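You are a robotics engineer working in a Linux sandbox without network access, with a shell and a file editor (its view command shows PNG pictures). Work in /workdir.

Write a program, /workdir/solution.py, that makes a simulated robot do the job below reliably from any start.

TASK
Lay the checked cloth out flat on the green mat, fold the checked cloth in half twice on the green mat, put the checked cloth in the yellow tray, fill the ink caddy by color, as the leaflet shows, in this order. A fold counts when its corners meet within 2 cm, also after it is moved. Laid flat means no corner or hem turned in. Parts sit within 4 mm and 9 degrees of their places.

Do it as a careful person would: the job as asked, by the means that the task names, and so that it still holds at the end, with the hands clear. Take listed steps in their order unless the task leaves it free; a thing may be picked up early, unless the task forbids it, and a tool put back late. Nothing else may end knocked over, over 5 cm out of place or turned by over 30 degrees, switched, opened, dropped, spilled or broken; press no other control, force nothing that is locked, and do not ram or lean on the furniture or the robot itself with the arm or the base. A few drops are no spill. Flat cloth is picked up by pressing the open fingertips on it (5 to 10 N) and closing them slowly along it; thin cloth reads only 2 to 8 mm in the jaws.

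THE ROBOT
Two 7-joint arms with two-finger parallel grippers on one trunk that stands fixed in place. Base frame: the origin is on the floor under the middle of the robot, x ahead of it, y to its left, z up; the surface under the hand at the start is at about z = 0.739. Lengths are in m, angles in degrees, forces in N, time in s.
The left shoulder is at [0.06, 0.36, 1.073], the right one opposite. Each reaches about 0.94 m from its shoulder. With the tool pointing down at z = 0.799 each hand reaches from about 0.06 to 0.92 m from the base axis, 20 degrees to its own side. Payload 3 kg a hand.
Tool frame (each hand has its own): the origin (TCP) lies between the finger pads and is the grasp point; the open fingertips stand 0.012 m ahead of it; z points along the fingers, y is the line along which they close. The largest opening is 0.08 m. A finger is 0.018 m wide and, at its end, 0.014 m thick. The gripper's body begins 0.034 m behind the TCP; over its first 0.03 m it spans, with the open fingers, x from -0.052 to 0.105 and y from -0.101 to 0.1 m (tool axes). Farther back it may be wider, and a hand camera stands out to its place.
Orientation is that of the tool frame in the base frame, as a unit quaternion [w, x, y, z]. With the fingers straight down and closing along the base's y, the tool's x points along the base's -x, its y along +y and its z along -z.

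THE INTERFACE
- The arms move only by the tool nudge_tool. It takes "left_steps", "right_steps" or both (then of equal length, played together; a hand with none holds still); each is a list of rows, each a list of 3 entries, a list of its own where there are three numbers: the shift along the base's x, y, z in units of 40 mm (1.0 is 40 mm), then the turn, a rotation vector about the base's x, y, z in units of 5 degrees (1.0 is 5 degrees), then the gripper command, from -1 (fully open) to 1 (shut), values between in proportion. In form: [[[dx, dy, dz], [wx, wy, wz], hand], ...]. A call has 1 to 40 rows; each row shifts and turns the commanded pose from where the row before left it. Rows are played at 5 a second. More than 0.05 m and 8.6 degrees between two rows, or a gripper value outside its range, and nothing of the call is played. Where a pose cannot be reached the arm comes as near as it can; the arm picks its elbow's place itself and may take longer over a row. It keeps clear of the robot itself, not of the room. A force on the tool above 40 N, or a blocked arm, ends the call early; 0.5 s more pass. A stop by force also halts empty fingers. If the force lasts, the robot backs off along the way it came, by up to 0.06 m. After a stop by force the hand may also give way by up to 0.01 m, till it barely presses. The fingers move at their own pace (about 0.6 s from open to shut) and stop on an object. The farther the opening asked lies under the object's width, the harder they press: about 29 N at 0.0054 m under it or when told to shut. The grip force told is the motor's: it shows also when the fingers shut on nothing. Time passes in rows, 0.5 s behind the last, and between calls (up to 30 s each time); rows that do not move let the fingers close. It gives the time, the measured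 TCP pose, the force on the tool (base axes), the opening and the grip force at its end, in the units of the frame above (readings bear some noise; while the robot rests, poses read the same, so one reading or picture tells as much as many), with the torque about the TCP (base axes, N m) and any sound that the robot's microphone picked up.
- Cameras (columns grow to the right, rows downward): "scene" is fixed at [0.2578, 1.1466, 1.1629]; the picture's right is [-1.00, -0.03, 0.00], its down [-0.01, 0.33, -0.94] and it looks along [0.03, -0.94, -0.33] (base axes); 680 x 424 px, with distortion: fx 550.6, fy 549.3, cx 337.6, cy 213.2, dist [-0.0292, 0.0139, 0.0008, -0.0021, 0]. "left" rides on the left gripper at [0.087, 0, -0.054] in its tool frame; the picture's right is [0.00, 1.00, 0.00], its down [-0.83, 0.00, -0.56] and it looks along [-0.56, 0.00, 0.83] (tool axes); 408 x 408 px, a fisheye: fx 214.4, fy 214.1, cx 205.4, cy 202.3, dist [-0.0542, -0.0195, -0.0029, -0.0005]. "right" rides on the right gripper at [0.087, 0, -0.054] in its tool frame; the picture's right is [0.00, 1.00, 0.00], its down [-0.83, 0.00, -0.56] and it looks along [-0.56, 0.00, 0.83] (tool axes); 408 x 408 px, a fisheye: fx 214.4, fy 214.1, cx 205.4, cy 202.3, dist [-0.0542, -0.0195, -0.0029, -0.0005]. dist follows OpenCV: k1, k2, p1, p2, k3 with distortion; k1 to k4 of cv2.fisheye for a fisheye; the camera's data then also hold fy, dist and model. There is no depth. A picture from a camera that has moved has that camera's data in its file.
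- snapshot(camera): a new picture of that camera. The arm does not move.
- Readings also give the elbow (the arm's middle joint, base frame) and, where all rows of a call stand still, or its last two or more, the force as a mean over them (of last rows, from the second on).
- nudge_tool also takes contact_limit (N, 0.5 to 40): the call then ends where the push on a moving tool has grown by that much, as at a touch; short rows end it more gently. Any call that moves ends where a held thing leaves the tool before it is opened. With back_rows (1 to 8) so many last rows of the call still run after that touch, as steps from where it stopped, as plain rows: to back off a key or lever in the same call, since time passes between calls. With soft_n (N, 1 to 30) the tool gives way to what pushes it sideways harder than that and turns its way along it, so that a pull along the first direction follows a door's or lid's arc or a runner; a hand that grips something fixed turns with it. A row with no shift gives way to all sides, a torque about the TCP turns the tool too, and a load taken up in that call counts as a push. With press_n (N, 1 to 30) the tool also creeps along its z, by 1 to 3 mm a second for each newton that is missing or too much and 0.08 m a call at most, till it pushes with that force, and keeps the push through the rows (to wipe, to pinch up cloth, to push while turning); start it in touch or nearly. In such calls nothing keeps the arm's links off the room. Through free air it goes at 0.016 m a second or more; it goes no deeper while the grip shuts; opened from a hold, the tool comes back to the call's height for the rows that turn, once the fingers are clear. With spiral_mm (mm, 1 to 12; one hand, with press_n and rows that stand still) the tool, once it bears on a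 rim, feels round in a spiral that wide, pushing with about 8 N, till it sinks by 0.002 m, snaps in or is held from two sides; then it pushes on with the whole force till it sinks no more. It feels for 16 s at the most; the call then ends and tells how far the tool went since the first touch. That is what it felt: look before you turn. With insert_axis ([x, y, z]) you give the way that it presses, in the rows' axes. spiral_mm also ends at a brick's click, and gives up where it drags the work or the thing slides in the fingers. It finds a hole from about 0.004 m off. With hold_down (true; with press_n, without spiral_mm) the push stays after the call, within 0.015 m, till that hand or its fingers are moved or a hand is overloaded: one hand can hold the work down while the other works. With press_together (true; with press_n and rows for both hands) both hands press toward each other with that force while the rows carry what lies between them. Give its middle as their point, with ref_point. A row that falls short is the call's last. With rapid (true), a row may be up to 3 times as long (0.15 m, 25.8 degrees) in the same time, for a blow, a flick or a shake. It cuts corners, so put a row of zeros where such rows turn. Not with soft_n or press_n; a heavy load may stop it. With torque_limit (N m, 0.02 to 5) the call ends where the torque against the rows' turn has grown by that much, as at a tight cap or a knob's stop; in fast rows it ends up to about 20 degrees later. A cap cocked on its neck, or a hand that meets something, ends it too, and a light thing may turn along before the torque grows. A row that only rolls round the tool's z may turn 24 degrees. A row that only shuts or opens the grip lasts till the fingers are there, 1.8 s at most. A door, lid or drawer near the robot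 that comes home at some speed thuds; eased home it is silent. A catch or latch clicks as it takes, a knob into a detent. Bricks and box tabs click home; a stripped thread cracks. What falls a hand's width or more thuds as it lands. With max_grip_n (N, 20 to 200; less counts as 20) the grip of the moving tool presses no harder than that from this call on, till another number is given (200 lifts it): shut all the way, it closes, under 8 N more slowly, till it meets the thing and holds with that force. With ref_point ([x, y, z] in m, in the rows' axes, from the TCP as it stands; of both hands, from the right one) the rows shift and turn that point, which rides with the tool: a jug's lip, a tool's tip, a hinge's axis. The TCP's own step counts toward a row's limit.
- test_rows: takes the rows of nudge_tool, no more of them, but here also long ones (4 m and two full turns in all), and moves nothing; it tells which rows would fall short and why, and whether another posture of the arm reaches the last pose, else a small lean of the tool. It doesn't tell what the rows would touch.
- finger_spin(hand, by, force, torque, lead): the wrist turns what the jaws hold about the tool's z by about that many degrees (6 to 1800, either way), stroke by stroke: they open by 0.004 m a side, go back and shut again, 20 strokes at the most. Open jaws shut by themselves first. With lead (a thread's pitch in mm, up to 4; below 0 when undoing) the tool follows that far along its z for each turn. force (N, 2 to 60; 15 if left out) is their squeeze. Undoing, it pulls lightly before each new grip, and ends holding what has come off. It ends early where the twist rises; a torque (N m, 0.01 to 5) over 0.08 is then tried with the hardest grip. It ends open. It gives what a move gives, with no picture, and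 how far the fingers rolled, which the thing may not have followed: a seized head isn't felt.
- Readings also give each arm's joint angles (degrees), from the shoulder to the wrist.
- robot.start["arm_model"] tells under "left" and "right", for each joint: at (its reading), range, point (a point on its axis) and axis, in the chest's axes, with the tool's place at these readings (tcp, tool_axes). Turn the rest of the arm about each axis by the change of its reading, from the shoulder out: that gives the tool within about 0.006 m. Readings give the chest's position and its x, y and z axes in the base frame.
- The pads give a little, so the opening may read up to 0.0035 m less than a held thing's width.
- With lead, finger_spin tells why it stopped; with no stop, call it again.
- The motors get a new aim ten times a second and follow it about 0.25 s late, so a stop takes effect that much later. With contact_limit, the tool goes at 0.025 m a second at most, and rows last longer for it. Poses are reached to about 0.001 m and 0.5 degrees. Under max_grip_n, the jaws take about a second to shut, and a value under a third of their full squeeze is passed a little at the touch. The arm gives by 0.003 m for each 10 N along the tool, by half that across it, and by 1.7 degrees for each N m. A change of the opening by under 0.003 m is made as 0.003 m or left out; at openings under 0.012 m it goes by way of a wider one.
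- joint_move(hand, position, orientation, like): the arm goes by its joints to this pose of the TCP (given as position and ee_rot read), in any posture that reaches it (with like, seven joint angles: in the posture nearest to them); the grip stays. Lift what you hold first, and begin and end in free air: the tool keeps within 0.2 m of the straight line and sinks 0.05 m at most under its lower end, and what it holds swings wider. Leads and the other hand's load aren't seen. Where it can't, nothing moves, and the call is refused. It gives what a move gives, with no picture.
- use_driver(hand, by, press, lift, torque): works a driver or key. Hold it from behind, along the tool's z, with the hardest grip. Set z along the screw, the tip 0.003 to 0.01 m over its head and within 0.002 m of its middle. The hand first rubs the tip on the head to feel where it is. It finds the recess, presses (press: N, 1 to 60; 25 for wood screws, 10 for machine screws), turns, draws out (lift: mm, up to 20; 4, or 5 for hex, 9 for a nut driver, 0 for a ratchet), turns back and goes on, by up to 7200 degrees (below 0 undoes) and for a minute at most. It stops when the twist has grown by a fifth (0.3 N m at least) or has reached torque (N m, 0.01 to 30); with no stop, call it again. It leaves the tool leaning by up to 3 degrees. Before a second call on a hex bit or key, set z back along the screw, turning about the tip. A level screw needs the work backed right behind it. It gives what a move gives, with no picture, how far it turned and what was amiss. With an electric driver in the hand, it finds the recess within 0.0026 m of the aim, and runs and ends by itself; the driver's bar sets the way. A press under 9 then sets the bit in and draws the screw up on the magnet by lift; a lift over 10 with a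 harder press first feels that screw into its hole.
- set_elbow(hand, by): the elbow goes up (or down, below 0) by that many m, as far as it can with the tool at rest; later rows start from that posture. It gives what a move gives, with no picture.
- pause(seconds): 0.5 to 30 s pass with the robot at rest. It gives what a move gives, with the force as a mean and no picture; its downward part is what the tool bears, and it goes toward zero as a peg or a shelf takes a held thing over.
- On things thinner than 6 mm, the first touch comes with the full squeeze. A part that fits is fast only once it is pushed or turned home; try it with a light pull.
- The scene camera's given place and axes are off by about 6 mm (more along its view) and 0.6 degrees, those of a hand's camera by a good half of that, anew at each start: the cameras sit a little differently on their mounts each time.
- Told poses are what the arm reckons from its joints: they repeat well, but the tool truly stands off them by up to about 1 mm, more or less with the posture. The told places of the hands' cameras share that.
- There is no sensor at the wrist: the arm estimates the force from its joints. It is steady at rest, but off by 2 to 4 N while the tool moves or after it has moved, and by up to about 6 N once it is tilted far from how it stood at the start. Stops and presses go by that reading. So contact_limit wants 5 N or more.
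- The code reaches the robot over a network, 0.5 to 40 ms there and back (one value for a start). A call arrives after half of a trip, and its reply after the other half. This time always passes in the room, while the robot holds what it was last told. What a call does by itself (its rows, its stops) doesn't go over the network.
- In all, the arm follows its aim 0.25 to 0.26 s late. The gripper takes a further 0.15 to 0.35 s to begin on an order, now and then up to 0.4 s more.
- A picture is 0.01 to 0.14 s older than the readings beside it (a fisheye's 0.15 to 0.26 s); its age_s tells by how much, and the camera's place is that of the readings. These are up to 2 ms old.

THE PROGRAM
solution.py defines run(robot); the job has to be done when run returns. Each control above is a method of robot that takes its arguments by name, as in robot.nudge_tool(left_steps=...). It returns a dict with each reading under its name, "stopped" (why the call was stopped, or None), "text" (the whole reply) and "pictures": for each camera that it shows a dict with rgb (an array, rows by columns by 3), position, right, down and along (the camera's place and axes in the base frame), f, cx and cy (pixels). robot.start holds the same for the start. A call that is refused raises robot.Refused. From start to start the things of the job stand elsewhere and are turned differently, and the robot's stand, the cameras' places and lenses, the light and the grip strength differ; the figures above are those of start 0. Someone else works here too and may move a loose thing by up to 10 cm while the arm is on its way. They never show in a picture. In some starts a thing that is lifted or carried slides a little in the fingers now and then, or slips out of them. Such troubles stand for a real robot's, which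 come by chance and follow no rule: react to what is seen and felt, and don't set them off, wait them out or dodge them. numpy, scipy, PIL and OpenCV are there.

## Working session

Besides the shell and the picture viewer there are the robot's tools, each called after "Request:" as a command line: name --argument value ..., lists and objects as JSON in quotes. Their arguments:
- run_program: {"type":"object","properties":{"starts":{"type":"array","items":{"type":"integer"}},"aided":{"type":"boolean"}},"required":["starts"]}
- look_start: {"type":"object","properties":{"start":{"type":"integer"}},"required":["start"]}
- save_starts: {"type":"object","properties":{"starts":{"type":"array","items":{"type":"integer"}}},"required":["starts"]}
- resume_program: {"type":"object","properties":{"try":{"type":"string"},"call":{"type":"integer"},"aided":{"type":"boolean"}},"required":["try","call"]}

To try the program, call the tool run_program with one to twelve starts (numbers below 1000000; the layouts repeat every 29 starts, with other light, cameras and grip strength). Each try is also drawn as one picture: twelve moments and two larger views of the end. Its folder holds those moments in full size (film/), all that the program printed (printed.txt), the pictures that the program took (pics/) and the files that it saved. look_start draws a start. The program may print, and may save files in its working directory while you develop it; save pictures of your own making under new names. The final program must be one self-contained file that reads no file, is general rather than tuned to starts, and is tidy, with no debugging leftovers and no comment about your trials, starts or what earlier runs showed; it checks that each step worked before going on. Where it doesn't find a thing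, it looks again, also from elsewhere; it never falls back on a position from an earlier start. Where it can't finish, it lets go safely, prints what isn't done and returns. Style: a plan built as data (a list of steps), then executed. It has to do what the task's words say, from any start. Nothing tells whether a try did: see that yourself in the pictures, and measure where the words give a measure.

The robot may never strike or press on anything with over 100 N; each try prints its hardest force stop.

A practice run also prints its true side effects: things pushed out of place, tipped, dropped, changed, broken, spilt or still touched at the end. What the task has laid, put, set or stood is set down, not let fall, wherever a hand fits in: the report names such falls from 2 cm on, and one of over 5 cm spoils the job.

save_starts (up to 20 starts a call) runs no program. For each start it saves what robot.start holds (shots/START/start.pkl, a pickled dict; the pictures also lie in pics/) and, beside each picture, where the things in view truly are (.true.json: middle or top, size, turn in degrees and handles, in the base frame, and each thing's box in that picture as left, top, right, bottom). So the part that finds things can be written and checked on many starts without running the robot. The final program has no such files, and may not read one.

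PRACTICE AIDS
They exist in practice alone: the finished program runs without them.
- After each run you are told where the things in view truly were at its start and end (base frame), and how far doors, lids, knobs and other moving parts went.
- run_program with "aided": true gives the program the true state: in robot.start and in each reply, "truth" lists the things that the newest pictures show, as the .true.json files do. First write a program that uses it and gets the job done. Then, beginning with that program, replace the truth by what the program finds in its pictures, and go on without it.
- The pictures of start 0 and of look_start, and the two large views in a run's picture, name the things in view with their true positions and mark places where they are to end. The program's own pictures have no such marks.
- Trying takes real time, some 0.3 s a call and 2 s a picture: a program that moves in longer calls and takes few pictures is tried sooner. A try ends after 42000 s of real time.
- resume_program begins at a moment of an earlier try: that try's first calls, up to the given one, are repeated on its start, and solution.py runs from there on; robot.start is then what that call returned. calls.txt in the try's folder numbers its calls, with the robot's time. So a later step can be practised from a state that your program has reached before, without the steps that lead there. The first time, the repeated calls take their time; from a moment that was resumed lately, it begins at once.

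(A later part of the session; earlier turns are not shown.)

```bash
cd /workdir && cat src/80_caddy.py src/90_plan.py
```

```text
# ---------------------------------------------------------------- filling the caddy

def hand_clearance(pose, opening, points, floor):
    """How far the fingers and the gripper's body stay from the points, and the body from the floor."""
    x, y, z = pose.r.inv().apply(points - pose.p).T
    low, high = BODY_CORNERS.min(0), BODY_CORNERS.max(0)
    thickness = np.clip(FINGER_THICKNESS + 0.33 * (FINGERTIP - z), FINGER_THICKNESS, 0.027)
    fingers = np.maximum.reduce([np.abs(x) - 0.0105, np.abs(y) - opening / 2 - thickness, z - FINGERTIP + 0.008])
    body = np.maximum.reduce([low[0] - x, x - high[0], np.abs(y) - high[1], z - high[2]])
    return min(fingers.min(), body.min(), pose.p[2] + pose.r.apply(BODY_CORNERS)[:, 2].min() - floor)


class Caddy:
    """Knows where the caddy and its parts are."""
    EXPECTED = ((0.1, -0.33), (0.02, -0.22), (0.02, -0.45), (0.1, 0.0), (-0.1, -0.33), (0.1, -0.55))
    SEARCH_ROUNDS = (((-0.07, 0.0), (-0.19, 0.075), (-0.19, -0.075)),
                     ((-0.2, -0.2), (-0.05, -0.17), (0.06, -0.08), (0.06, 0.08), (-0.05, 0.17), (-0.2, 0.2)),
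                     ((-0.2, 0.33), (-0.03, 0.31), (-0.25, 0.0), (-0.03, -0.31), (-0.2, -0.33)))

    def __init__(self, table):
        self.table, self.arms = table, table.arms
        self.parts = [Part(kind, colour) for kind in KINDS for colour in range(len(COLOURS))]
        self.seated = []
        self.hand = self.rect = self.palette = None

    @property
    def top(self):
        return self.table.z + CADDY_HEIGHT

    def loose(self):
        return [part for part in self.parts if part not in self.seated]

    def others(self, part=None):
        return [other for other in self.parts if other is not part and other.pose]

    def seat_of(self, part):
        return Pose(at(self.rect.world(part.pocket), self.top - POCKET_DEPTH + part.kind.height / 2), turn(UP, self.rect.yaw))

    def floor_at(self, xy):
        if self.rect.inset(xy) > 0:
            return self.top
        return self.table.mat_z if self.table.mat.inset(xy) > 0 else self.table.z

    def obstacles(self, part):
        """Points on the other parts, on the caddy and on a slope behind it, where the leaflet stands."""
        slope = Grid(Rect(np.array([0.2, 0.2]), np.array([0.2, 0.7]), 0.0), 0.015).xy.reshape(-1, 2)
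        return np.concatenate([at(Grid(self.rect, 0.006).xy.reshape(-1, 2), self.top),
                               at(self.rect.world(slope), self.table.z + LEAFLET_SLOPE * (slope[:, 0] - 0.1)),
                               *(other.surface() for other in self.others(part))])

    def view(self):
        return View(self.arms.picture(self.hand), self.palette)

    def look_at(self, local, height=0.2):
        return View(self.table.look_at(self.hand, self.rect.world(local), height, self.table.mat.yaw), self.palette)

    def follow(self, view):
        """Corrects the caddy's place by a view; tells whether the caddy is still about where it was."""
        rect, share = view.expect(WOOD, self.others()).fit_caddy(self.rect, self.top)
        if share < 0.3:
            return False
        self.rect = rect
        for part in self.seated:
            part.pose = self.seat_of(part)
        return True

    def find(self):
        table = self.table
        spots = ([self.rect.centre] if self.rect else []) + list(table.mat.world(self.EXPECTED))
        for spot in spots:
            hand = self.hand or table.nearer_hand(spot)
            picture = table.look_at(hand, spot, 0.22, table.mat.yaw)
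            found = rough_caddy(table, picture)
            if found:
                self.hand, self.rect = hand, found[0]
                self.palette = found[1] if self.palette is None else self.palette
                if self.follow(View(picture, self.palette)):
                    return
        raise Trouble("the caddy is not to be seen")

    def fit_camera(self):
        """Turns the hand over the caddy, and corrects the camera's mount so that all its views agree."""
        arms, hand = self.arms, self.hand
        pictures, corners = [], []
        for swing, ahead, height in ((-55, 0.0, 0.1), (0, 0.09, 0.15), (0, 0.02, 0.1), (55, 0.0, 0.1), (120, 0.0, 0.11)):
            yaw = self.rect.yaw - swing * SIDE[hand]
            pose = Pose(at(self.rect.centre + ahead * heading(yaw), self.table.z + height), facing(yaw))
            view = View(self.table.look_from(hand, pose), self.palette).expect(WOOD)
            z, rect, share = max(((z, *view.fit_caddy(self.rect, z)) for z in self.top + np.arange(-3, 4) * 0.0015),
                                 key=lambda fit: fit[2])
            if share > 0.3:
                pictures.append(view.picture)
                corners.append(view.picture.pixels(at(rect.world(self.rect.local(self.rect.corners()) * 0.6), z)))

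        def misses(v):
            rect = Rect(self.rect.centre + v[:2] / 100, CADDY_SIZE * 0.6, self.rect.yaw + 3 * v[2])
            for picture in pictures:
                picture.remount(v[3:] * MOUNT_SPREAD)
            return np.r_[np.ravel([picture.pixels(at(rect.corners(), self.top)) for picture in pictures]) - np.ravel(corners), 0.8 * v]

        if len(pictures) >= 4:
            arms.mount[hand] = least_squares(misses, np.zeros(9), loss="soft_l1").x[3:] * MOUNT_SPREAD

    def candidates(self, views, colour):
        """The spots where a part of this colour may be."""
        spots = []
        for xy in np.concatenate([view.blots(colour, self.table.z + 0.025) for view in views]):
            if self.table.mat.local(xy)[0] < 0.22 and all(np.linalg.norm(xy - spot) > 0.015 for spot in spots):
                spots.append(xy)
        return spots

    def identify(self, views, fallen, least_outline):
        """Gives each part whose place is unknown the pose that the views bear out best, if any."""
        for view in views:
            view.expect_bare(self.table, self.rect, self.others())
        offers = []
        for part in (part for part in self.parts if part.pose is None):
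            turns = part.kind.standing() + (part.kind.fallen() if fallen else [])
            for xy in self.candidates(views, part.colour):
                near = sorted(views, key=lambda view: np.linalg.norm(view.picture.eye[:2] - xy))[:3]
                floors = {self.floor_at(xy + shift) for shift in 0.012 * heading(np.arange(0, 360, 90)).T}
                for floor in floors:
                    match = best_match(near, part, turns, xy, floor, 0.025 if fallen else 0.018, COARSE)
                    if match.paint > 0.1 and match.outline > 0.3:
                        offers.append((part, refined(near, part, match, floor, COARSE)))
        for part, match in sorted(offers, key=lambda offer: -offer[1].paint - offer[1].outline):
            taken = any(np.linalg.norm((other.pose.p - match.pose.p)[:2]) < 0.021 for other in self.others())
            if part.pose is None and not taken and match.paint > 0.15 and match.outline > least_outline:
                part.pose = match.pose

    def find_parts(self):
        """Finds all parts that are not in their pockets: where they were last, then farther and farther about the caddy."""
        last_seen = []
        for part in self.loose():
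            if part.pose and all(np.linalg.norm(self.rect.local(part.pose.p) - spot) > 0.07 for spot in last_seen):
                last_seen += list(self.rect.local(part.pose.p) + [[0.02, 0.045], [0.02, -0.045]])
            part.pose = None
        views = []
        for spots in filter(len, (last_seen, *self.SEARCH_ROUNDS)):
            views += [self.look_at(local) for local in spots]
            for fallen, least_outline in ((False, 0.48), (True, 0.55)):
                self.identify(views, fallen, least_outline)
                if all(part.pose for part in self.parts):
                    return
        self.identify(views, fallen=True, least_outline=0.38)

    def confirm_loose(self, part):
        """Corrects the part's place by a close look; tells whether it is still there."""
        views = [self.view().expect_bare(self.table, self.rect, self.others(part))]
        floor = part.pose.p[2] - part.kind.rest_height(part.pose.r)
        match = best_match(views, part, [part.pose.r], part.pose.p[:2], floor, 0.005, COARSE)
        match = refined(views, part, match, floor, FINE)
        if match.score < 0.42:
            return False
        part.pose = match.pose
        return True

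    def confirm_seated(self, part, views):
        seat = self.seat_of(part)
        for view in views:
            view.expect_bare(self.table, self.rect, self.others(part))
        match = best_match(views, part, [seat.r], seat.p[:2], self.top - POCKET_DEPTH, 0.0045, FINE)
        return match.outline + 0.15 * match.paint > (0.55 if part.kind.square else 0.3)

    def note_seated(self, part):
        """Counts the part as seated; tells whether a look from where the hand is bears that out."""
        self.seated.append(part)
        part.pose = self.seat_of(part)
        view = self.view()
        return self.follow(view) and self.confirm_seated(part, [view])

    def inspect(self):
        """Finds the caddy anew, and goes on counting as seated only the parts that are seen in their pockets."""
        self.find()
        if self.seated:
            views = [self.look_at((-0.07, aside), 0.18) for aside in (0.035, -0.035)]
            self.seated = [part for part in self.seated if self.confirm_seated(part, views)]

    def take_stock(self):
        self.inspect()
        if self.loose():
            self.find_parts()


@dataclass
class Transfer:
    """A way to move a part: the pose to take it in, and the hand's orientation as it is put down."""
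    part: Part
    pick: Pose
    r: Rotation
    strain: float
    spot: np.ndarray = None


class Filler:
    """The step of the job that puts the parts into the caddy."""
    LEANS = (0, 7, -7, 14, -14, 21, -22, -30, -40, -50)
    HOVER = 0.1
    SLACK = 0.014

    def __init__(self, table):
        self.table, self.arms, self.caddy = table, table.arms, Caddy(table)
        self.transfer = None

    @property
    def hand(self):
        return self.caddy.hand

    def over(self, pose):
        return pose.raised(max(self.table.z + self.HOVER - pose.p[2], 0.055))

    def grip_width(self, part):
        return part.kind.width if part.kind.square else part.kind.width_at(part.kind.grip)

    def strain(self, pose, opening, obstacles):
        """How awkward a pose is for the hand; infinite where it cannot be had."""
        clearance = hand_clearance(pose, opening, obstacles, self.table.z)
        if clearance < 0.0015 or self.arms.reserve(self.hand, pose, self.over(pose)) < 0.008:
            return np.inf
        return (max(1 - clearance / 0.012, 0) * 2 + np.hypot(*pose.r.apply(UP)[:2]) * 3
                + (wrap(pose.yaw - self.caddy.rect.yaw) / 150) ** 2)

    def picks(self, part):
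        """The poses that the part can be taken in, each with its strain."""
        kind, obstacles = part.kind, self.caddy.obstacles(part)
        floor = part.pose.p[2] - kind.rest_height(part.pose.r)
        if kind.square:
            yaws = [angle_of(axis) + flip for axis in part.pose.r.as_matrix().T[:2] if abs(axis[2]) < 0.2 for flip in (90, 270)]
        else:
            yaws = self.caddy.rect.yaw + np.arange(0, 360, 15) if part.upright else angle_of(part.axis) + np.array([0, 180])
        poses = []
        for r in (facing(yaw, lean) for yaw, lean in product(yaws, self.LEANS)):
            if kind.square and part.upright:
                poses.append(on_tips(part.pose.p, part.pose.p[2] + kind.grip - FINGERTIP, r))
            else:
                spot = part.pose.p + part.axis * (0.0 if kind.square else kind.grip)
                poses.append(Pose(at(spot, max(spot[2], on_tips(spot, floor + 0.002, r).p[2])), r))
        for higher in (0.0, 0.004, 0.008):
            options = [(pose.raised(higher), self.strain(pose.raised(higher), self.grip_width(part) + self.SLACK, obstacles))
                       for pose in poses]
            if any(strain < np.inf for _, strain in options) or kind.square:
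                break
        return [(pose, strain) for pose, strain in options if strain < np.inf]

    def holding_pose(self, part, pick, r, xy, floor):
        """The hand's pose, turned to r, when the part taken at pick rests on the floor at xy."""
        swing = r * pick.r.inv()
        return Pose(at(xy, floor + part.kind.rest_height(swing * part.pose.r)) + swing.apply(pick.p - part.pose.p), r)

    def into_pocket(self, part):
        """The easiest transfer of the part straight into its pocket, or None."""
        caddy, obstacles, options = self.caddy, self.caddy.obstacles(part), []
        for pick, strain in self.picks(part) if part.upright else ():
            for swing in (0, 90, -90, 180) if part.kind.square else (0, 20, -20, 45, -45):
                r = turn(UP, caddy.rect.yaw + swing - pick.yaw) * pick.r
                place = self.holding_pose(part, pick, r, caddy.rect.world(part.pocket), caddy.top - POCKET_DEPTH)
                options.append(Transfer(part, pick, r, strain + self.strain(place, self.grip_width(part) + 0.006, obstacles)))
        return min((option for option in options if option.strain < np.inf), key=lambda option: option.strain, default=None)

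    def free_spot(self, part):
        """A spot of the mat with room about it, near the part and at an easy distance for the arm."""
        mat = self.table.mat
        spots = Grid(Rect(mat.centre, mat.size - [0.17, 0.1], mat.yaw), 0.02).xy.reshape(-1, 2)
        room = np.minimum(cKDTree(self.caddy.obstacles(part)[:, :2]).query(spots)[0], 0.14)
        return spots[np.argmin(np.abs(np.linalg.norm(spots - self.arms.shoulder[self.hand][:2], axis=1) - 0.52)
                               + 0.3 * np.linalg.norm(spots - part.pose.p[:2], axis=1) - 3 * room)]

    def onto_mat(self, part):
        """The easiest transfer of the part to the mat, or None. A fallen part is raised there, or laid ready for that."""
        obstacles, spot, options = self.caddy.obstacles(part), self.free_spot(part), []
        bearing = self.arms.bearing(self.hand, spot)
        picks = sorted(self.picks(part), key=lambda option: option[1])
        for pick, strain in picks[:1] if part.upright else picks:
            for swing, lean in product((0, 60, -60, 120, 180), [None] if part.upright else range(-56, 31, 4)):
                yaw = bearing - swing * SIDE[self.hand]
                r = turn(UP, yaw - pick.yaw) * pick.r if lean is None else facing(yaw, lean)
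                axis = (r * pick.r.inv()).apply(part.axis)
                tilt = np.degrees(np.arccos(np.clip(axis[2], -1, 1)))
                amiss = tilt if tilt < max(part.tilt - 65, 20) else 200 + abs(tilt - 90) + 60 * axis[:2] @ heading(bearing)
                place = self.holding_pose(part, pick, r, spot, self.table.mat_z)
                options.append(Transfer(part, pick, r, strain + amiss / 2 + self.strain(place, 0.05, obstacles), spot))
        return min((option for option in options if option.strain < np.inf), key=lambda option: option.strain, default=None)

    def next_transfer(self):
        """The next move: fallen parts are stood up, then the kinds go in in the leaflet's order, past what is in the way."""
        loose = self.caddy.loose()
        known = [part for part in loose if part.pose]
        due = [part for part in known if part.kind is loose[0].kind]
        if not due:
            raise Trouble(f"the {loose[0].name} is not to be seen")
        distance = {part: np.linalg.norm(part.pose.p - due[0].pose.p) for part in known}
        in_the_way = sorted((part for part in known if 0 < distance[part] < 0.13), key=distance.get)
        for way, parts in ((self.onto_mat, [part for part in known if not part.upright]), (self.into_pocket, due),
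                           (self.onto_mat, due), *((self.onto_mat, [part]) for part in in_the_way)):
            options = [option for option in map(way, parts) if option]
            if options:
                return min(options, key=lambda option: option.strain)
        raise Trouble(f"the fingers find no way to the {due[0].name}")

    def check_hold(self, part):
        if abs(self.arms.opening(self.hand) - self.grip_width(part)) > 0.0065:
            raise Trouble(f"the {part.name} is not in the fingers")

    def take(self, transfer):
        """Takes the part after a close look, and makes the transfer's pick the pose that it was taken in."""
        arms, hand, part = self.arms, self.hand, transfer.part
        self.table.make_room(hand, part.pose.p)
        self.table.travel({hand: self.over(transfer.pick)}, self.grip_width(part) + self.SLACK, self.HOVER)
        seen = part.pose
        if not self.caddy.confirm_loose(part):
            raise Trouble(f"the {part.name} is no longer where it was")
        swing = turn(UP, (part.pose.r * seen.r.inv()).as_rotvec(degrees=True)[2])
        pick = transfer.pick.turned(swing, seen.p).shifted(at(part.pose.p - seen.p, 0))
        arms.move({hand: self.over(pick).raised(-0.01)}, 0.05, within=0.0015)
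        if arms.touch_down(hand, pick, 7.0, 0.025):
            raise Trouble(f"the fingers met something beside the {part.name}")
        arms.set_opening([hand], 0.0)
        transfer.pick = arms.pose(hand)
        closing = transfer.pick.r.apply([0, 1, 0])
        part.pose = part.pose.shifted(closing * (closing @ (transfer.pick.p - part.pose.p)))
        self.check_hold(part)

    def carry(self, transfer, goal):
        """Takes the held part to the hand's goal, just high enough over what stands on the way."""
        arms, hand, part = self.arms, self.hand, transfer.part
        start, obstacles = arms.pose(hand), self.caddy.obstacles(part)
        beside = cKDTree(np.linspace(start.p[:2], goal.p[:2], 40)).query(obstacles[:, :2])[0]
        hanging = transfer.pick.p[2] - part.pose.p[2] + (part.kind.height / 2 if part.upright else part.kind.radius)
        z = max(obstacles[beside < 0.032, 2].max(initial=self.table.mat_z) + hanging + 0.015,
                obstacles[beside < 0.05, 2].max(initial=self.table.mat_z) + FINGERTIP + 0.012, start.p[2], goal.p[2])
        self.table.make_room(hand, goal.p)
        self.table.travel({hand: goal}, clearance=z - self.table.z, speed=0.15)
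        self.check_hold(part)

    def let_go(self, wider):
        arms, hand = self.arms, self.hand
        arms.set_opening([hand], arms.opening(hand) + wider)
        arms.move({hand: self.over(arms.pose(hand))}, 0.1)

    def set_down(self, transfer):
        """Sets the held part on the mat, where it settles on its foot if it is upright enough."""
        spot = self.free_spot(transfer.part) if transfer.spot is None else transfer.spot
        place = self.holding_pose(transfer.part, transfer.pick, transfer.r, spot, self.table.mat_z)
        self.carry(transfer, place.raised(0.025))
        self.arms.touch_down(self.hand, place.raised(-0.003), 5.0)
        transfer.part.pose = transfer.part.pose.shifted(at(spot - transfer.part.pose.p[:2], 0))
        self.let_go(0.02)

    def insert(self, transfer):
        """Lowers the held part into its pocket, feeling for it if need be; tells whether it went in."""
        arms, hand, caddy, part = self.arms, self.hand, self.caddy, transfer.part
        yaw = caddy.rect.yaw

        def place():
            r = turn(UP, caddy.rect.yaw - yaw) * transfer.r
            return self.holding_pose(part, transfer.pick, r, caddy.rect.world(part.pocket), caddy.top - POCKET_DEPTH)

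        def sunk():
            return arms.pose(hand).p[2] < place().p[2] + 0.0025

        self.carry(transfer, place().raised(POCKET_DEPTH + 0.035))
        if not caddy.follow(caddy.view()):
            caddy.find()
            self.carry(transfer, place().raised(POCKET_DEPTH + 0.035))
        arms.move({hand: place().raised(POCKET_DEPTH + 0.015)}, 0.05, within=0.001)
        arms.touch_down(hand, place().raised(-0.001), 6.0)
        if not sunk():
            arms.play({hand: [(arms.pose(hand), 0.0)] * 3}, press_n=8, spiral_mm=6, insert_axis=[0, 0, -1])
        self.check_hold(part)
        return sunk()

    def move(self, transfer):
        """Does a transfer; tells whether the part went into its pocket."""
        self.transfer = transfer
        self.take(transfer)
        if transfer.spot is not None or not self.insert(transfer):
            self.set_down(transfer)
            return False
        self.let_go(0.007)
        return True

    def release(self):
        """Sets down on the mat the part that the fingers still hold, if any, and opens them."""
        if self.hand is None or self.arms.asked_opening[self.hand]:
            return
        lifted = self.arms.pose(self.hand).gap(self.transfer.pick)[0] > 0.005
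        if lifted and self.arms.opening(self.hand) > 0.004:
            self.set_down(self.transfer)
        else:
            self.let_go(0.02)

    def fill(self):
        caddy = self.caddy
        if caddy.rect is None:
            caddy.find()
            caddy.fit_camera()
        caddy.take_stock()
        for _ in range(2 * len(caddy.parts)):
            if not caddy.loose():
                return
            transfer = self.next_transfer()
            if not (self.move(transfer) and caddy.note_seated(transfer.part)):
                caddy.take_stock()

    def is_filled(self):
        self.caddy.inspect()
        return not self.caddy.loose()


# ---------------------------------------------------------------- the plan

@dataclass
class Step:
    """A step of the job: what it is to bring about, how it is done and checked, and how the hands let go if it fails."""
    goal: str
    act: Callable
    holds: Callable
    attempts: int
    let_go: Callable = lambda: None
    spoils_last: bool = False


def make_plan(robot):
    table = Table(Arms(robot))
    cloth, filler = Cloth(table), Filler(table)
    release = cloth.fingers.release
    return [
        Step("find the mat and the table's edge", table.survey, lambda: table.edge is not None, 3),
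        Step("lay the cloth out flat on the mat", cloth.lay_flat, cloth.is_flat, 12, release),
        Step("fold the cloth in half", cloth.fold_once, cloth.is_halved, 5, release, spoils_last=True),
        Step("fold the cloth in half again", cloth.fold_again, cloth.is_quartered, 4, release, spoils_last=True),
        Step("put the cloth in the tray", cloth.stow, cloth.is_stowed, 3, release, spoils_last=True),
        Step("fill the ink caddy by colour", filler.fill, filler.is_filled, 10, filler.release),
        Step("take the hands clear", table.withdraw, table.hands_clear, 2),
    ]


def execute(plan, troubles):
    """Does the steps in order; after a failure it goes on from the last result that still holds. Gives the steps left."""
    def attempt(action):
        try:
            return action()
        except troubles as trouble:
            print(f"Trouble: {trouble}")

    done = 0
    while done < len(plan) and plan[done].attempts:
        step = plan[done]
        step.attempts -= 1
        attempt(step.act)
        attempt(step.let_go)
        if attempt(step.holds):
            print(f"Done: {step.goal}")
            done += 1
        else:
            while plan[done].spoils_last and not attempt(plan[done - 1].holds):
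                done -= 1
    return plan[done:]


def run(robot):
    for step in execute(make_plan(robot), (Trouble, robot.Refused)):
        print(f"Not done: {step.goal}")
```

```bash
cd /workdir && cat src/00_head.py src/50_sight.py src/60_cloth.py
```

```text
"""Lay out, fold twice and stow the checked cloth, then fill the ink caddy by colour.

Lengths are in metres and angles in degrees, in the robot's base frame.
"""
from collections.abc import Callable
from contextlib import suppress
from dataclasses import dataclass
from functools import cache
from itertools import product

import cv2
import numpy as np
from scipy import ndimage
from scipy.optimize import least_squares, minimize
from scipy.spatial import cKDTree
from scipy.spatial.transform import Rotation

HANDS = ("left", "right")
OTHER = {"left": "right", "right": "left"}
SIDE = {"left": 1.0, "right": -1.0}
UP = np.array([0.0, 0.0, 1.0])
ROUGH_TABLE_Z = 0.739
FULL_OPENING = 0.08
FINGERTIP = 0.013
FINGER_WIDTH = 0.018
FINGER_THICKNESS = 0.014
CAMERA = np.array([0.087, 0.0, -0.054])
BODY_CORNERS = np.array(list(product((-0.052, 0.105), (-0.101, 0.101), (-0.034, -0.1))))


class Trouble(Exception):
    """Something did not go as it should."""


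# ---------------------------------------------------------------- seeing the cloth and the tray

CLOTH_SIDE = 0.302
CLOTH_THICKNESS = 0.0011
CHECK_PERIOD = CLOTH_SIDE / 12
TRAY_SIDE = 0.195
TRAY_RIM = 0.028
TRAY_FLOOR = 0.004
LAUNDRY_HEIGHT = 0.038


def table_view(table, pictures, z, cell):
    """The mat and the table to its left in the plan view, in true colours: grid, colours and what is in view."""
    mat = table.mat
    grid = Grid(Rect(mat.world([0.125, 0.22]), np.array([0.65, 0.96]), mat.yaw), cell)
    rgb, seen = plan_view(pictures, grid, z)
    return grid, without_cast(rgb, seen & (mat.inset(grid.xy) < -0.01)), seen


def tray_in(table, picture):
    """The tray's rim, fitted to those of its edges that nothing covers; None where too little of it shows."""
    grid, rgb, seen = table_view(table, [picture], table.z + TRAY_RIM, 0.002)
    patches = grid.patches(grid.opened(grid.closed(seen & (yellowness(rgb) > 0.1), 0.004), 0.004), 0.3 * TRAY_SIDE ** 2)
    if not patches:
        return None
    outline = grid.outline(patches[0])
    covered = grid.grown(~seen, 0.006) | grid.grown(grid.opened(redness(rgb) > 0.2, 0.002), 0.022)
    edges = outline[grid.read(covered, outline) < 0.5]
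    box = Rect.around(outline)

    def placed(v):
        return Rect(box.centre + v[:2] / 1000, np.full(2, TRAY_SIDE), box.yaw + v[2])

    def misses(v):
        return 1000 * np.r_[placed(v).inset(edges), np.minimum(placed(v).inset(outline), 0)]

    tray = placed(least_squares(misses, np.zeros(3), loss="soft_l1").x)
    return tray if np.sum(np.abs(tray.inset(edges)) < 0.005) * grid.cell > 1.5 * TRAY_SIDE else None


class Sight:
    """The cloth as the pictures show it in the plan view."""

    def __init__(self, table, pictures, height=0.002):
        grid, rgb, seen = table_view(table, pictures, table.mat_z + height, 0.0015)
        self.grid, self.seen, self.pictures = grid, seen, pictures
        yellow = grid.opened(seen & (yellowness(rgb) > 0.1), 0.006)
        self.laundry = grid.opened(seen & (blueness(rgb) > 0.1) & (table.mat.inset(grid.xy) < -0.005), 0.004)
        self.red = red = np.where(seen, redness(rgb), 0.0)
        checks = grid.opened(red > 0.2, 0.002)
        checked = grid.closed((red > 0.07) & grid.grown(checks, 0.012), 0.014)
        inset = table.mat.inset(grid.xy)
        mask = seen & (greenness(rgb) < 0.1) & (checked | (inset > 0.005)) & ~yellow & ~self.laundry
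        patches = grid.patches(grid.opened(mask, 0.003) & grid.grown(checks, 0.03), 0.003)
        if not patches:
            raise Trouble("the cloth is not to be seen")
        self.mask = ndimage.binary_fill_holes(patches[0])
        self.area = grid.area(self.mask)
        self.middle = grid.xy[self.mask].mean(0)
        self.outline = grid.outline(self.mask)
        self.edges = self.outline[grid.read(grid.grown(seen, -0.005), self.outline) > 0.5]
        self.rect = Rect.along(self.outline).seen_along(table.mat.yaw)

    def extent(self, frame, aside):
        """Where the cloth begins and ends along the frame's first axis, that far aside of it."""
        local = frame.local(self.outline)
        band = local[np.abs(local[:, 1] - aside) < 0.012, 0]
        if not (np.any(band < 0) and np.any(band > 0)):
            raise Trouble("the cloth does not lie as it should")
        return np.median(band[band < 0]), np.median(band[band > 0])

    def halfway(self, frame, aside):
        """The place along the frame's first axis that has as many checks before it as behind it."""
        begin, end = self.extent(frame, aside)
        band = Grid(Rect(frame.world([(begin + end) / 2, aside]), np.array([end - begin - 0.004, CHECK_PERIOD]),
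                         frame.yaw), 0.001)
        stripes = self.grid.read(self.red, band.xy).mean(1)
        along = frame.local(band.xy[:, 0])[:, 0]
        wave = (stripes - ndimage.gaussian_filter1d(stripes, 20)) * np.exp(-2j * np.pi * along / CHECK_PERIOD)
        phase = np.unwrap(np.angle(ndimage.gaussian_filter1d(wave, 14, mode="constant")))
        count = along / CHECK_PERIOD + phase / (2 * np.pi)
        stripe_edge = np.round(count[0] + count[-1] - 0.5) / 2 + 0.25
        return np.interp(stripe_edge, count, along)

    def corners(self):
        """The outline's outermost points towards the corners of its rectangle."""
        outward = np.sign(self.rect.local(self.rect.corners()))
        return self.outline[(self.rect.local(self.outline) @ outward.T).argmax(0)]

    def far_hem(self):
        """A frame between the two far corners, its first axis pointing away from the cloth."""
        left, right = self.corners()[[0, 3]]
        return Rect((left + right) / 2, self.rect.size, angle_of(left - right) - 90)

    def corner_gaps(self):
        """How far the cloth stays from each corner of its rectangle."""
        return cKDTree(self.outline).query(self.rect.corners())[0]

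    def follow(self, frame, outline):
        """Where a frame has gone, judged by a part of the outline that was seen with it before."""
        local, edges = frame.local(outline), cKDTree(self.edges)

        def moved(v):
            return Rect(frame.centre + v[:2] / 1000, frame.size, frame.yaw + v[2] / 2)

        def misses(v):
            return np.r_[edges.query(moved(v).world(local))[0] * 1000, 0.1 * v]

        v = np.zeros(3)
        for scale in (6.0, 1.5):
            v = least_squares(misses, v, loss="cauchy", f_scale=scale).x
        return moved(v)


# ---------------------------------------------------------------- handling the cloth

PLEAT_WIDTH = 0.044
OVERHANG = 0.02
CORNER_OVERHANG = 0.027
HEM = np.array([0.036, 0.002])
RELEASE_HEIGHT = 0.027
TRAY_WAY = np.array([(-0.056, 0.012), (-0.04, 0.055), (0.005, 0.12), (0.085, 0.165)])
DIPS = ((30, 0.028), (25, 0.026), (22, 0.023), (19, 0.02), (17, 0.017), (14, 0.013))


@dataclass
class Hold:
    """How a hand takes an end of the folded cloth: turned by yaw and leant against that end's frame."""
    hand: str
    yaw: float
    lean: float

    def pose(self, frame, along, z, tilt, opening=0.0):
        """The fingers swung ahead by tilt, with the lower one's tip at a point of the frame's first axis."""
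        ahead, r = at(frame.axes[0], 0), facing(frame.yaw + self.yaw, self.lean)
        swing = turn(np.cross(ahead, UP), tilt)
        offset = ahead * np.sign(tilt) * opening / 2 - r.apply(UP) * FINGERTIP
        return Pose(at(frame.world([along, 0.0]), z) + swing.apply(offset), swing * r)


class Fingers:
    """What the fingers do to cloth: pinch, pat, slide and let go."""
    HOVER = 0.028

    def __init__(self, table):
        self.table, self.arms = table, table.arms

    def hover(self, poses, opening, clearance=0.09):
        self.table.travel({hand: pose.raised(self.HOVER) for hand, pose in poses.items()}, opening, clearance)

    def land(self, poses):
        for hand in poses:
            self.arms.swing_elbow_out(hand)
        self.arms.move({hand: pose.raised(0.009) for hand, pose in poses.items()}, 0.05)
        for hand, pose in poses.items():
            if not self.arms.touch_down(hand, pose.raised(-0.012)):
                raise Trouble("the fingers met no surface")

    def pinch(self, poses, width):
        """Presses the open fingers on the cloth and closes them along it."""
        self.land(poses)
        for _ in range(4):
            openings = np.linspace(width, 0.0, int(width / 0.0039) + 2).repeat(2)
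            if not self.arms.play({hand: [(Pose(self.arms.pose(hand).p, pose.r), opening) for opening in openings]
                                   for hand, pose in poses.items()}, press_n=8):
                break
            width = max(self.arms.opening(hand) for hand in poses)
        self.arms.move({hand: self.arms.pose(hand).raised(0.01) for hand in poses}, 0.05, opening=0.0)

    def holding(self, hands, layers=1):
        return all(self.arms.opening(hand) >= 0.8 * layers * CLOTH_THICKNESS for hand in hands)

    def carry(self, paths):
        """Takes the held cloth along a list of poses for each hand."""
        while self.arms.play({hand: [(pose, 0.0) for pose in path] for hand, path in paths.items()}):
            hand, path = next(iter(paths.items()))
            reached = int(np.argmin([self.arms.pose(hand).gap(pose)[0] for pose in path]))
            if not self.holding(paths) or reached == len(path) - 1:
                break
            paths = {hand: path[reached + 1:] for hand, path in paths.items()}
        if not self.holding(paths):
            raise Trouble("the cloth slipped from the fingers")

    def draw(self, goals, speed=0.1):
        self.arms.move(goals, speed, within=0.008)
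        if not self.holding(goals):
            raise Trouble("the cloth slipped from the fingers")

    def unpleat(self, hands, ahead):
        """Lets go with the fingers pressed down, so that the front one draws the pleat out ahead."""
        poses = {hand: self.arms.pose(hand) for hand in hands}
        self.land({hand: on_tips(pose.tip, self.table.mat_z, pose.r) for hand, pose in poses.items()})
        self.arms.play({hand: [(self.arms.pose(hand).shifted(at(ahead, 0) * 0.55 * opening), opening)
                               for opening in np.arange(0.012, 0.06, 0.005)] for hand in hands}, press_n=3)
        self.arms.lift(hands, self.HOVER)

    def let_go(self, hands, ahead):
        """Opens the fingers a little, towards the side that the held fold is to fall on."""
        self.arms.play({hand: [(self.arms.pose(hand).shifted(at(ahead, 0) * (opening / 2 - 0.004)), opening)
                               for opening in (0.012, 0.018, 0.024, 0.03)] for hand in hands})
        self.arms.lift(hands, 0.05)

    def pat(self, spots, yaw, layers, opening=0.02, floor=None):
        """Presses the cloth flat at each of the spots."""
        floor = self.table.mat_z if floor is None else floor
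        hand, rs = self.table.stance(spots, [yaw])
        self.table.make_room(hand, min(spots, key=lambda xy: SIDE[hand] * xy[1]))
        poses = [on_tips(xy, floor + layers * CLOTH_THICKNESS - 0.001, r) for xy, r in zip(spots, rs)]
        self.hover({hand: poses[0]}, opening)
        track = []
        for last, pose in zip(poses[:1] + poses, poses):
            shares = np.linspace(0, 1, int(np.ceil(np.max(np.divide(last.gap(pose), [0.04, 7])))) + 1)[1:]
            track += [last.towards(pose, share).raised(self.HOVER) for share in shares]
            track += [pose.raised(height) for height in (0.024, 0.014, 0.005, 0.0, 0.0, 0.0, 0.016, self.HOVER)]
        self.arms.play({hand: [(pose, opening) for pose in track]})

    def slide(self, ways, opening=0.012, force=8, squeeze=0.0):
        """Presses the fingertips on the cloth at the first of their poses, and slides it along through the others.

        A squeeze raises a low wave between the fingers.
        """
        starts = {hand: way[0] for hand, way in ways.items()}
        self.hover(starts, opening)
        self.land(starts)
        for leg in range(1, max(map(len, ways.values()))):
            distance, angle = np.max([way[leg - 1].gap(way[leg]) for way in ways.values()], 0)
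            shares = np.r_[0, np.linspace(0, 1, int(max(distance / 0.012, angle / 3, 3)) + 1)]
            sunk = {hand: self.arms.pose(hand).p[2] - way[leg - 1].p[2] for hand, way in ways.items()}
            if self.arms.play({hand: [(way[leg - 1].towards(way[leg], share).raised(sunk[hand]), opening - squeeze)
                                      for share in shares] for hand, way in ways.items()}, press_n=force):
                break
        self.arms.lift(ways, self.HOVER)

    def turn_about(self, start, goal, yaws, force):
        """Slides folded cloth from one frame to another, with the open fingers pressed on its middle."""
        table, swing = self.table, wrap(goal.yaw - start.yaw)

        def way(hand, yaw):
            r = table.leaning(hand, [start.centre], yaw - swing)
            return [on_tips(start.centre, table.mat_z, r), on_tips(goal.centre, table.mat_z, turn(UP, swing) * r)]

        def ease(option):
            hand, poses = option
            roll = self.arms.twist(hand, poses[1]) - self.arms.twist(hand, poses[0])
            return min(self.arms.reserve(hand, *poses), 0.1) - poses[0].r.apply(UP)[2] - (abs(roll - swing) > 180)

        hand, poses = max(((hand, way(hand, goal.yaw + yaw)) for yaw, hand in product(yaws, HANDS)), key=ease)
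        table.make_room(hand, min(start.centre, goal.centre, key=lambda xy: SIDE[hand] * xy[1]))
        self.slide({hand: poses}, 0.07, force)

    def take_overhang(self, hold, end, depth, layers):
        """Reaches under the end that stands out over the table's edge, turns it up and takes it that deep by its faces."""
        table, arms, hand = self.table, self.arms, hold.hand
        edge = table.edge - table.mat.local(end.centre)[0]
        table.make_room(hand, end.centre)
        table.travel({hand: hold.pose(end, -0.006, table.z + 0.05, 20, FULL_OPENING)}, FULL_OPENING)
        for tilt, dip in DIPS:
            way = [hold.pose(end, along, table.z + height, tilt, FULL_OPENING) for along, height in (
                (-0.006, 0.02), (-0.006, -dip), (min(dip * np.tan(np.radians(tilt)) - 0.002, edge - 0.004), -dip),
                (edge - 0.004, 0.002), (depth, 0.012))]
            if arms.can_reach(hand, [pose.raised(-0.005) for pose in way]):
                break
        for pose in way:
            arms.move({hand: pose}, 0.05)
        arms.play({hand: [(hold.pose(end, depth, table.z + 0.012, tilt, opening), opening)
                          for opening in np.r_[np.linspace(0.07, 0, 8), 0, 0, 0]]})
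        if not self.holding([hand], layers):
            raise Trouble("the fingers did not catch all layers of the cloth")

    def release(self):
        """Lays down on the mat whatever cloth the fingers hold, and lifts them clear."""
        table, arms, mat = self.table, self.arms, self.table.mat
        shut = [hand for hand in HANDS if not arms.asked_opening[hand]]
        held = {hand: arms.pose(hand) for hand in shut if self.holding([hand])}
        if held:
            middle = np.mean([pose.p[:2] for pose in held.values()], 0)
            shift = at(mat.world(np.clip(mat.local(middle), [-0.2, -0.1], [0.1, 0.1])) - middle, 0)
            arms.glide({hand: pose.shifted(shift) for hand, pose in held.items()}, 0.1)
            arms.glide({hand: pose.shifted(shift).raised(min(table.mat_z + 0.03 - pose.p[2], 0)) for hand, pose in held.items()}, 0.06)
        if shut:
            arms.set_opening(shut, FULL_OPENING)
        for hand in HANDS:
            if arms.pose(hand).p[2] < table.z + 0.1:
                arms.lift([hand], 0.1)


class Cloth:
    """The steps of the job that concern the cloth."""
    HOME = np.array([0.0, 0.03])
    SPOTS = ((-0.07, 0.34), (-0.05, 0.0), (-0.07, 0.55), (-0.07, -0.25))
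    TRAY_SPOTS = ((0.15, 0.34), (0.05, 0.42), (0.22, 0.48), (0.1, 0.2))

    def __init__(self, table):
        self.table, self.arms, self.fingers = table, table.arms, Fingers(table)
        self.middle = self.folded = self.tray = None

    def look(self, spots, height=0.22, thickness=0.002, hand=None):
        hand = hand or self.table.nearer_hand(np.mean(spots, 0))
        return Sight(self.table, [self.table.look_at(hand, xy, height, self.table.mat.yaw) for xy in spots], thickness)

    def find(self):
        """Looks for the loose cloth where it should be or is likely to be, until it is seen from right above."""
        mat = self.table.mat
        for spot in ([] if self.middle is None else [self.middle]) + list(mat.world(self.SPOTS)):
            with suppress(Trouble):
                for _ in range(3):
                    sight = self.look([spot + 0.02 * mat.axes[0]], 0.3)
                    self.middle = sight.middle
                    if np.linalg.norm(sight.middle - spot) < 0.07:
                        return sight
                    spot = sight.middle
        raise Trouble("the cloth is not to be seen")

    def look_at_mat(self):
        return self.look(self.table.mat.world(self.HOME + [[-0.04, 0.0], [0.06, 0.0]]), 0.27)

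    def lies_on_mat(self, sight, size, slack):
        """Whether the cloth lies on the mat as a full rectangle of about that size."""
        return (np.abs(np.sort(sight.rect.size) - size).max() < slack and sight.corner_gaps().max() < slack + 0.005
                and self.table.mat.inset(sight.outline).min() > 0)

    def is_flat(self):
        return self.lies_on_mat(self.look_at_mat(), CLOTH_SIDE, 0.01)

    def is_halved(self):
        return self.lies_on_mat(self.look_at_folded(), [CLOTH_SIDE / 2, CLOTH_SIDE - 0.005], 0.01)

    def is_quartered(self):
        return self.lies_on_mat(self.look_at_folded(), CLOTH_SIDE / 2, 0.014)

    def is_stowed(self):
        self.find_tray()
        sight = self.look([self.tray.centre], 0.22, 0.008)
        return self.tray.inset(sight.outline).min() > -0.01 and sight.rect.size.max() < CLOTH_SIDE / 2 + 0.03

    def look_at_folded(self):
        """Finds the folded cloth anew. Its frame runs along the first fold and has that on its left."""
        spots = [[-0.1, 0.0], [0.1, 0.0]] if self.folded.size[0] > 0.2 else [[0.0, 0.0]]
        sight = self.look(self.folded.world(spots), 0.22, 0.005)
        self.folded = sight.rect.seen_along(self.folded.yaw)
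        return sight

    def push_over_step(self, sight):
        """Pushes the spread cloth's leading hem onto the mat. The hem climbs the mat's edge only if it meets it aslant."""
        table, mat = self.table, self.table.mat
        near, far = sight.corners()[2:]
        hem = Rect(far, sight.rect.size, angle_of(far - near))
        yaw = hem.yaw if mat.inset(far) > 0.003 else mat.yaw + 14
        frames = [hem, Rect(far, hem.size, yaw), Rect(far - mat.axes[1] * (0.028 - mat.inset(far)), hem.size, yaw)]
        spots = [frame.world([-0.13, 0.08]) for frame in frames]
        hand, rs = table.stance(spots, [hem.yaw + 90])
        table.make_room(hand, spots[-1])
        self.fingers.slide({hand: [on_tips(xy, table.z, turn(UP, frame.yaw - hem.yaw) * r)
                                   for xy, frame, r in zip(spots, frames, rs)]}, 0.07, squeeze=0.005)

    def draw_onto_mat(self, sight):
        """Slides the spread cloth by its leading corner past the tray and onto the mat, as far as one hand reaches."""
        table, mat, hem = self.table, self.table.mat, sight.far_hem()
        inward = np.array([-0.016, 0.007])
        start = mat.local(sight.corners()[3] + inward @ hem.axes)
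        goal = self.HOME + inward + np.array([0.5, -0.5]) * CLOTH_SIDE - [0.06, 0.0]
        bend = np.array([min(start[0], goal[0] - 0.05), min(start[1], goal[1] + 0.03)])
        spots = mat.world([*np.linspace(start, bend, 4), goal])
        skews = max(wrap(hem.yaw - mat.yaw), 0) * np.array([1.0, 0.7, 0.4, 0.1, 0.1])
        for count in range(len(spots), 1, -1):
            hand, rs = table.stance(spots[:count], [mat.yaw + 90])
            if all(r.apply(UP)[2] < -0.98 for r in rs):
                break
        table.make_room(hand, min(spots[:count], key=lambda xy: SIDE[hand] * xy[1]))
        self.fingers.slide({hand: [on_tips(xy, table.mat_z, turn(UP, skew) * r) for xy, skew, r in zip(spots, skews, rs)]})
        self.middle = spots[count - 1] + np.array([-0.12, 0.15]) @ mat.axes

    def square_up(self, sight):
        """Draws the spread cloth taut and to its place on the mat by its two far corners."""
        table, mat, hem = self.table, self.table.mat, sight.far_hem()
        ways = {}
        for hand, corner in zip(HANDS, sight.corners()[[0, 3]]):
            inward = np.array([-0.025, -0.03 * SIDE[hand]])
            start = corner + inward @ hem.axes
            goal = mat.world(self.HOME + inward + np.array([1, SIDE[hand]]) * (CLOTH_SIDE / 2 + 0.002))
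            _, (r, _) = table.stance([goal, start], [mat.yaw - SIDE[hand] * yaw for yaw in (35, 60, 90)], [hand])
            ways[hand] = [on_tips(start, table.mat_z, turn(UP, hem.yaw - mat.yaw) * r), on_tips(goal, table.mat_z, r)]
        table.travel({hand: way[0].shifted([0, 0.05 * SIDE[hand], 0.12]) for hand, way in ways.items()})
        self.fingers.slide(ways)

    def lay_flat(self):
        mat = self.table.mat
        for _ in range(5):
            sight = self.find()
            corner = sight.corners()[3]
            if mat.inset(corner) < 0.012:
                self.push_over_step(sight)
            elif mat.local(corner)[1] > self.HOME[1] - CLOTH_SIDE / 2 + 0.02:
                self.draw_onto_mat(sight)
            else:
                return self.square_up(self.look_at_mat())
        raise Trouble("the cloth does not come onto the mat")

    def fold_once(self):
        """Lifts the cloth by its middle line, so that the halves hang together, and lays it down trailing."""
        table, fingers, mat = self.table, self.fingers, self.table.mat
        piece = self.look_at_mat().rect
        lane = Rect(mat.world(self.HOME + [np.clip(0.565 - mat.centre[0], -0.015, 0.065), 0.0]), MAT_SIZE, mat.yaw)
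        self.folded = Rect(lane.world([-0.03, 0.0]), np.array([1.0, 0.5]) * CLOTH_SIDE, lane.yaw + 90)
        aside = {hand: 0.086 * SIDE[hand] for hand in HANDS}
        upright = {hand: table.leaning(hand, lane.world([[x, aside[hand]] for x in (-0.1, 0.1)]),
                                       lane.yaw - 90 * SIDE[hand], 10.0) for hand in HANDS}

        def pose(hand, frame, along, height):
            return on_tips(frame.world([along, aside[hand]]), table.mat_z + height,
                           turn(UP, frame.yaw - lane.yaw) * upright[hand])

        table.travel({hand: pose(hand, piece, 0, 0.13).shifted([0, 0.06 * SIDE[hand], 0]) for hand in HANDS}, PLEAT_WIDTH)
        grips = {hand: pose(hand, piece, Sight(table, [self.arms.picture(hand)]).halfway(piece, aside[hand]), 0)
                 for hand in HANDS}
        fingers.hover(grips, PLEAT_WIDTH)
        fingers.pinch(grips, PLEAT_WIDTH)
        fingers.draw({hand: pose(hand, piece, 0.02, 0.08) for hand in HANDS})
        fingers.draw({hand: pose(hand, lane, 0.11, 0.16) for hand in HANDS})
        fingers.carry({hand: [pose(hand, lane, along, np.interp(along, [-0.08, 0.04, 0.12], [0.008, 0.115, 0.138]))
                              for along in np.linspace(0.1, -0.1, 23)] for hand in HANDS})
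        fingers.let_go(HANDS, -lane.axes[0])
        fingers.pat(lane.world([[-0.108, y] for y in np.linspace(0.12, -0.12, 4)]), lane.yaw, 2)

    def choose_hold(self, goals):
        """The easiest way to take an end at the table's edge: the hold, the lane to take it in and the tilt at its goals.

        Goals gives, for a hold and the end's frame, the poses to be reached under each tilt, the best tilt first.
        """
        table, options = self.table, []
        for hand, yaw, lean, lane in product(HANDS, (90, -90), (0, -12), np.linspace(-0.09, 0.09, 7)):
            hold, end = Hold(hand, yaw, lean), table.mat.shifted([table.edge - OVERHANG, lane])
            takes = [hold.pose(end, 0.0, table.z + height, 30, FULL_OPENING) for height in (-0.03, 0.1)]
            for rank, (tilt, poses) in enumerate(goals(hold, end).items()):
                reserve = self.arms.reserve(hand, *takes, *poses)
                strain = (200 * max(0.015 - reserve, 0) - 3 * min(reserve, 0.04) + 0.5 * rank - 0.04 * lean
                          + 2 * abs(lane) + abs(self.arms.twist(hand, takes[0])) / 2000
                          + (yaw > 0 and lane < -0.06))
                options.append((strain, hold, lane, tilt))
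        return min(options, key=lambda option: option[0])[1:]

    def over_edge(self, sight, end, overhang, lane, yaws):
        """Slides the cloth so that a frame on its end stands out over the table's edge; gives that frame as it then is."""
        table = self.table
        outline, middle, swing = end.local(sight.outline), end.local(sight.middle), self.folded.yaw - end.yaw
        goal = table.mat.shifted([table.edge - overhang, lane])
        for force in (5, 7, 9):
            self.fingers.turn_about(end.shifted(middle), goal.shifted(middle), yaws, force)
            self.folded = Rect(goal.world(middle), self.folded.size, goal.yaw + swing)
            sight = self.look([goal.world(middle + [0.02, 0.0])], 0.24, 0.004)
            end = sight.follow(goal.shifted(middle), goal.world(outline[outline[:, 0] > 0.05])).shifted(-middle)
            if abs(goal.local(end.centre)[0]) < 0.005 and abs(wrap(end.yaw - goal.yaw)) < 5:
                return end
        raise Trouble("the cloth does not slide to the table's edge")

    def fold_again(self):
        """Turns the strip's right end to the table's edge, takes it there and lays it on the other end."""
        table, fingers, aside = self.table, self.fingers, -0.005
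        z = table.mat_z + RELEASE_HEIGHT
        hold, lane, tilt = self.choose_hold(lambda hold, end: {
            tilt: [hold.pose(end, CLOTH_SIDE + 0.02, z, tilt, 0.04)] for tilt in (-34, -26, -18, -10, -2)})
        sight = self.look_at_folded()
        hind, length = sight.extent(self.folded, aside)[0], np.ptp(sight.extent(self.folded, -0.055))
        end = self.over_edge(sight, self.folded.shifted([hind, aside]), OVERHANG, lane, (90, -90))
        fingers.take_overhang(hold, end, OVERHANG + 0.001, 2)
        hand, goal = hold.hand, end.shifted([length, 0.0] - HEM)
        start, laid = self.arms.pose(hand), hold.pose(goal, 0.0, z, tilt)
        fingers.carry({hand: [start.towards(laid, share).raised(0.09 * np.sin(np.pi * share))
                              for share in np.sin(np.linspace(0.1, np.pi / 2, 28)) ** 2]})
        self.arms.play({hand: [(hold.pose(goal, opening, z, tilt, opening), opening)
                               for opening in np.linspace(0.012, 0.06, 11).repeat(2)]})
        self.arms.lift([hand], 0.05)
        self.folded = Rect(end.world([0.75 * CLOTH_SIDE, -aside]), np.full(2, CLOTH_SIDE / 2), end.yaw)

    def find_tray(self):
        """Looks for the tray where it was last or is likely to be, and then once more from right above it."""
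        table = self.table
        for spot in ([self.tray.centre] if self.tray else []) + list(table.mat.world(self.TRAY_SPOTS)):
            hand = table.nearer_hand(spot)
            tray = tray_in(table, table.look_at(hand, spot, 0.24 if self.tray else 0.3, table.mat.yaw))
            if tray and (not self.tray or np.linalg.norm(tray.centre - spot) > 0.02):
                tray = tray_in(table, table.look_at(hand, tray.centre, 0.22, table.mat.yaw))
            if tray:
                self.tray = tray.seen_along(table.mat.yaw)
                return
        raise Trouble("the tray is not to be seen")

    def into_tray(self, hold):
        """The way along the tray's diagonal on which the hanging packet comes to lie in it."""
        diagonal = Rect(self.tray.centre, self.tray.size, self.tray.yaw + 45)
        return [hold.pose(diagonal, along, self.table.z + TRAY_FLOOR + np.interp(along, *TRAY_WAY.T),
                          np.interp(along, [-0.06, -0.02], [20, 40]))
                for along in np.linspace(TRAY_WAY[-1, 0], TRAY_WAY[0, 0], 18)]

    def stow(self):
        """Turns the packet's loose corners to the table's edge, takes them there and lays the packet trailing into the tray."""
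        table, fingers, arms = self.table, self.fingers, self.arms
        floor = table.z + TRAY_FLOOR
        self.find_tray()
        hold, lane, tilt = self.choose_hold(lambda hold, end: {20: self.into_tray(hold)[::17]})
        sight = self.look_at_folded()
        corner = Rect(self.folded.corners()[3], self.folded.size, self.folded.yaw + 135)
        end = self.over_edge(sight, corner, CORNER_OVERHANG, lane, (90, -90, 0, 180))
        fingers.take_overhang(hold, end, CORNER_OVERHANG + 0.006, 4)
        hand = hold.hand
        for along, height in ((0.03, 0.07), (0.06, 0.14), (0.13, 0.22)):
            fingers.draw({hand: hold.pose(end, along, floor + height, 40)})
        for _ in range(3):
            fingers.draw({hand: self.into_tray(hold)[0].raised(0.06)})
            tray = tray_in(table, arms.picture(hand))
            if not tray or np.linalg.norm(tray.centre - self.tray.centre) < 0.015:
                break
            self.tray = tray.seen_along(self.tray.yaw)
        fingers.draw({hand: self.into_tray(hold)[0]})
        fingers.carry({hand: self.into_tray(hold)})
        diagonal = Rect(self.tray.centre, self.tray.size, self.tray.yaw + 45)
        arms.play({hand: [(hold.pose(diagonal, TRAY_WAY[0, 0] - 0.7 * opening, floor + 0.012 + 0.3 * opening, tilt, opening), opening)
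                          for opening in np.linspace(0.012, 0.036, 6)]})
        arms.lift([hand], 0.05)
```

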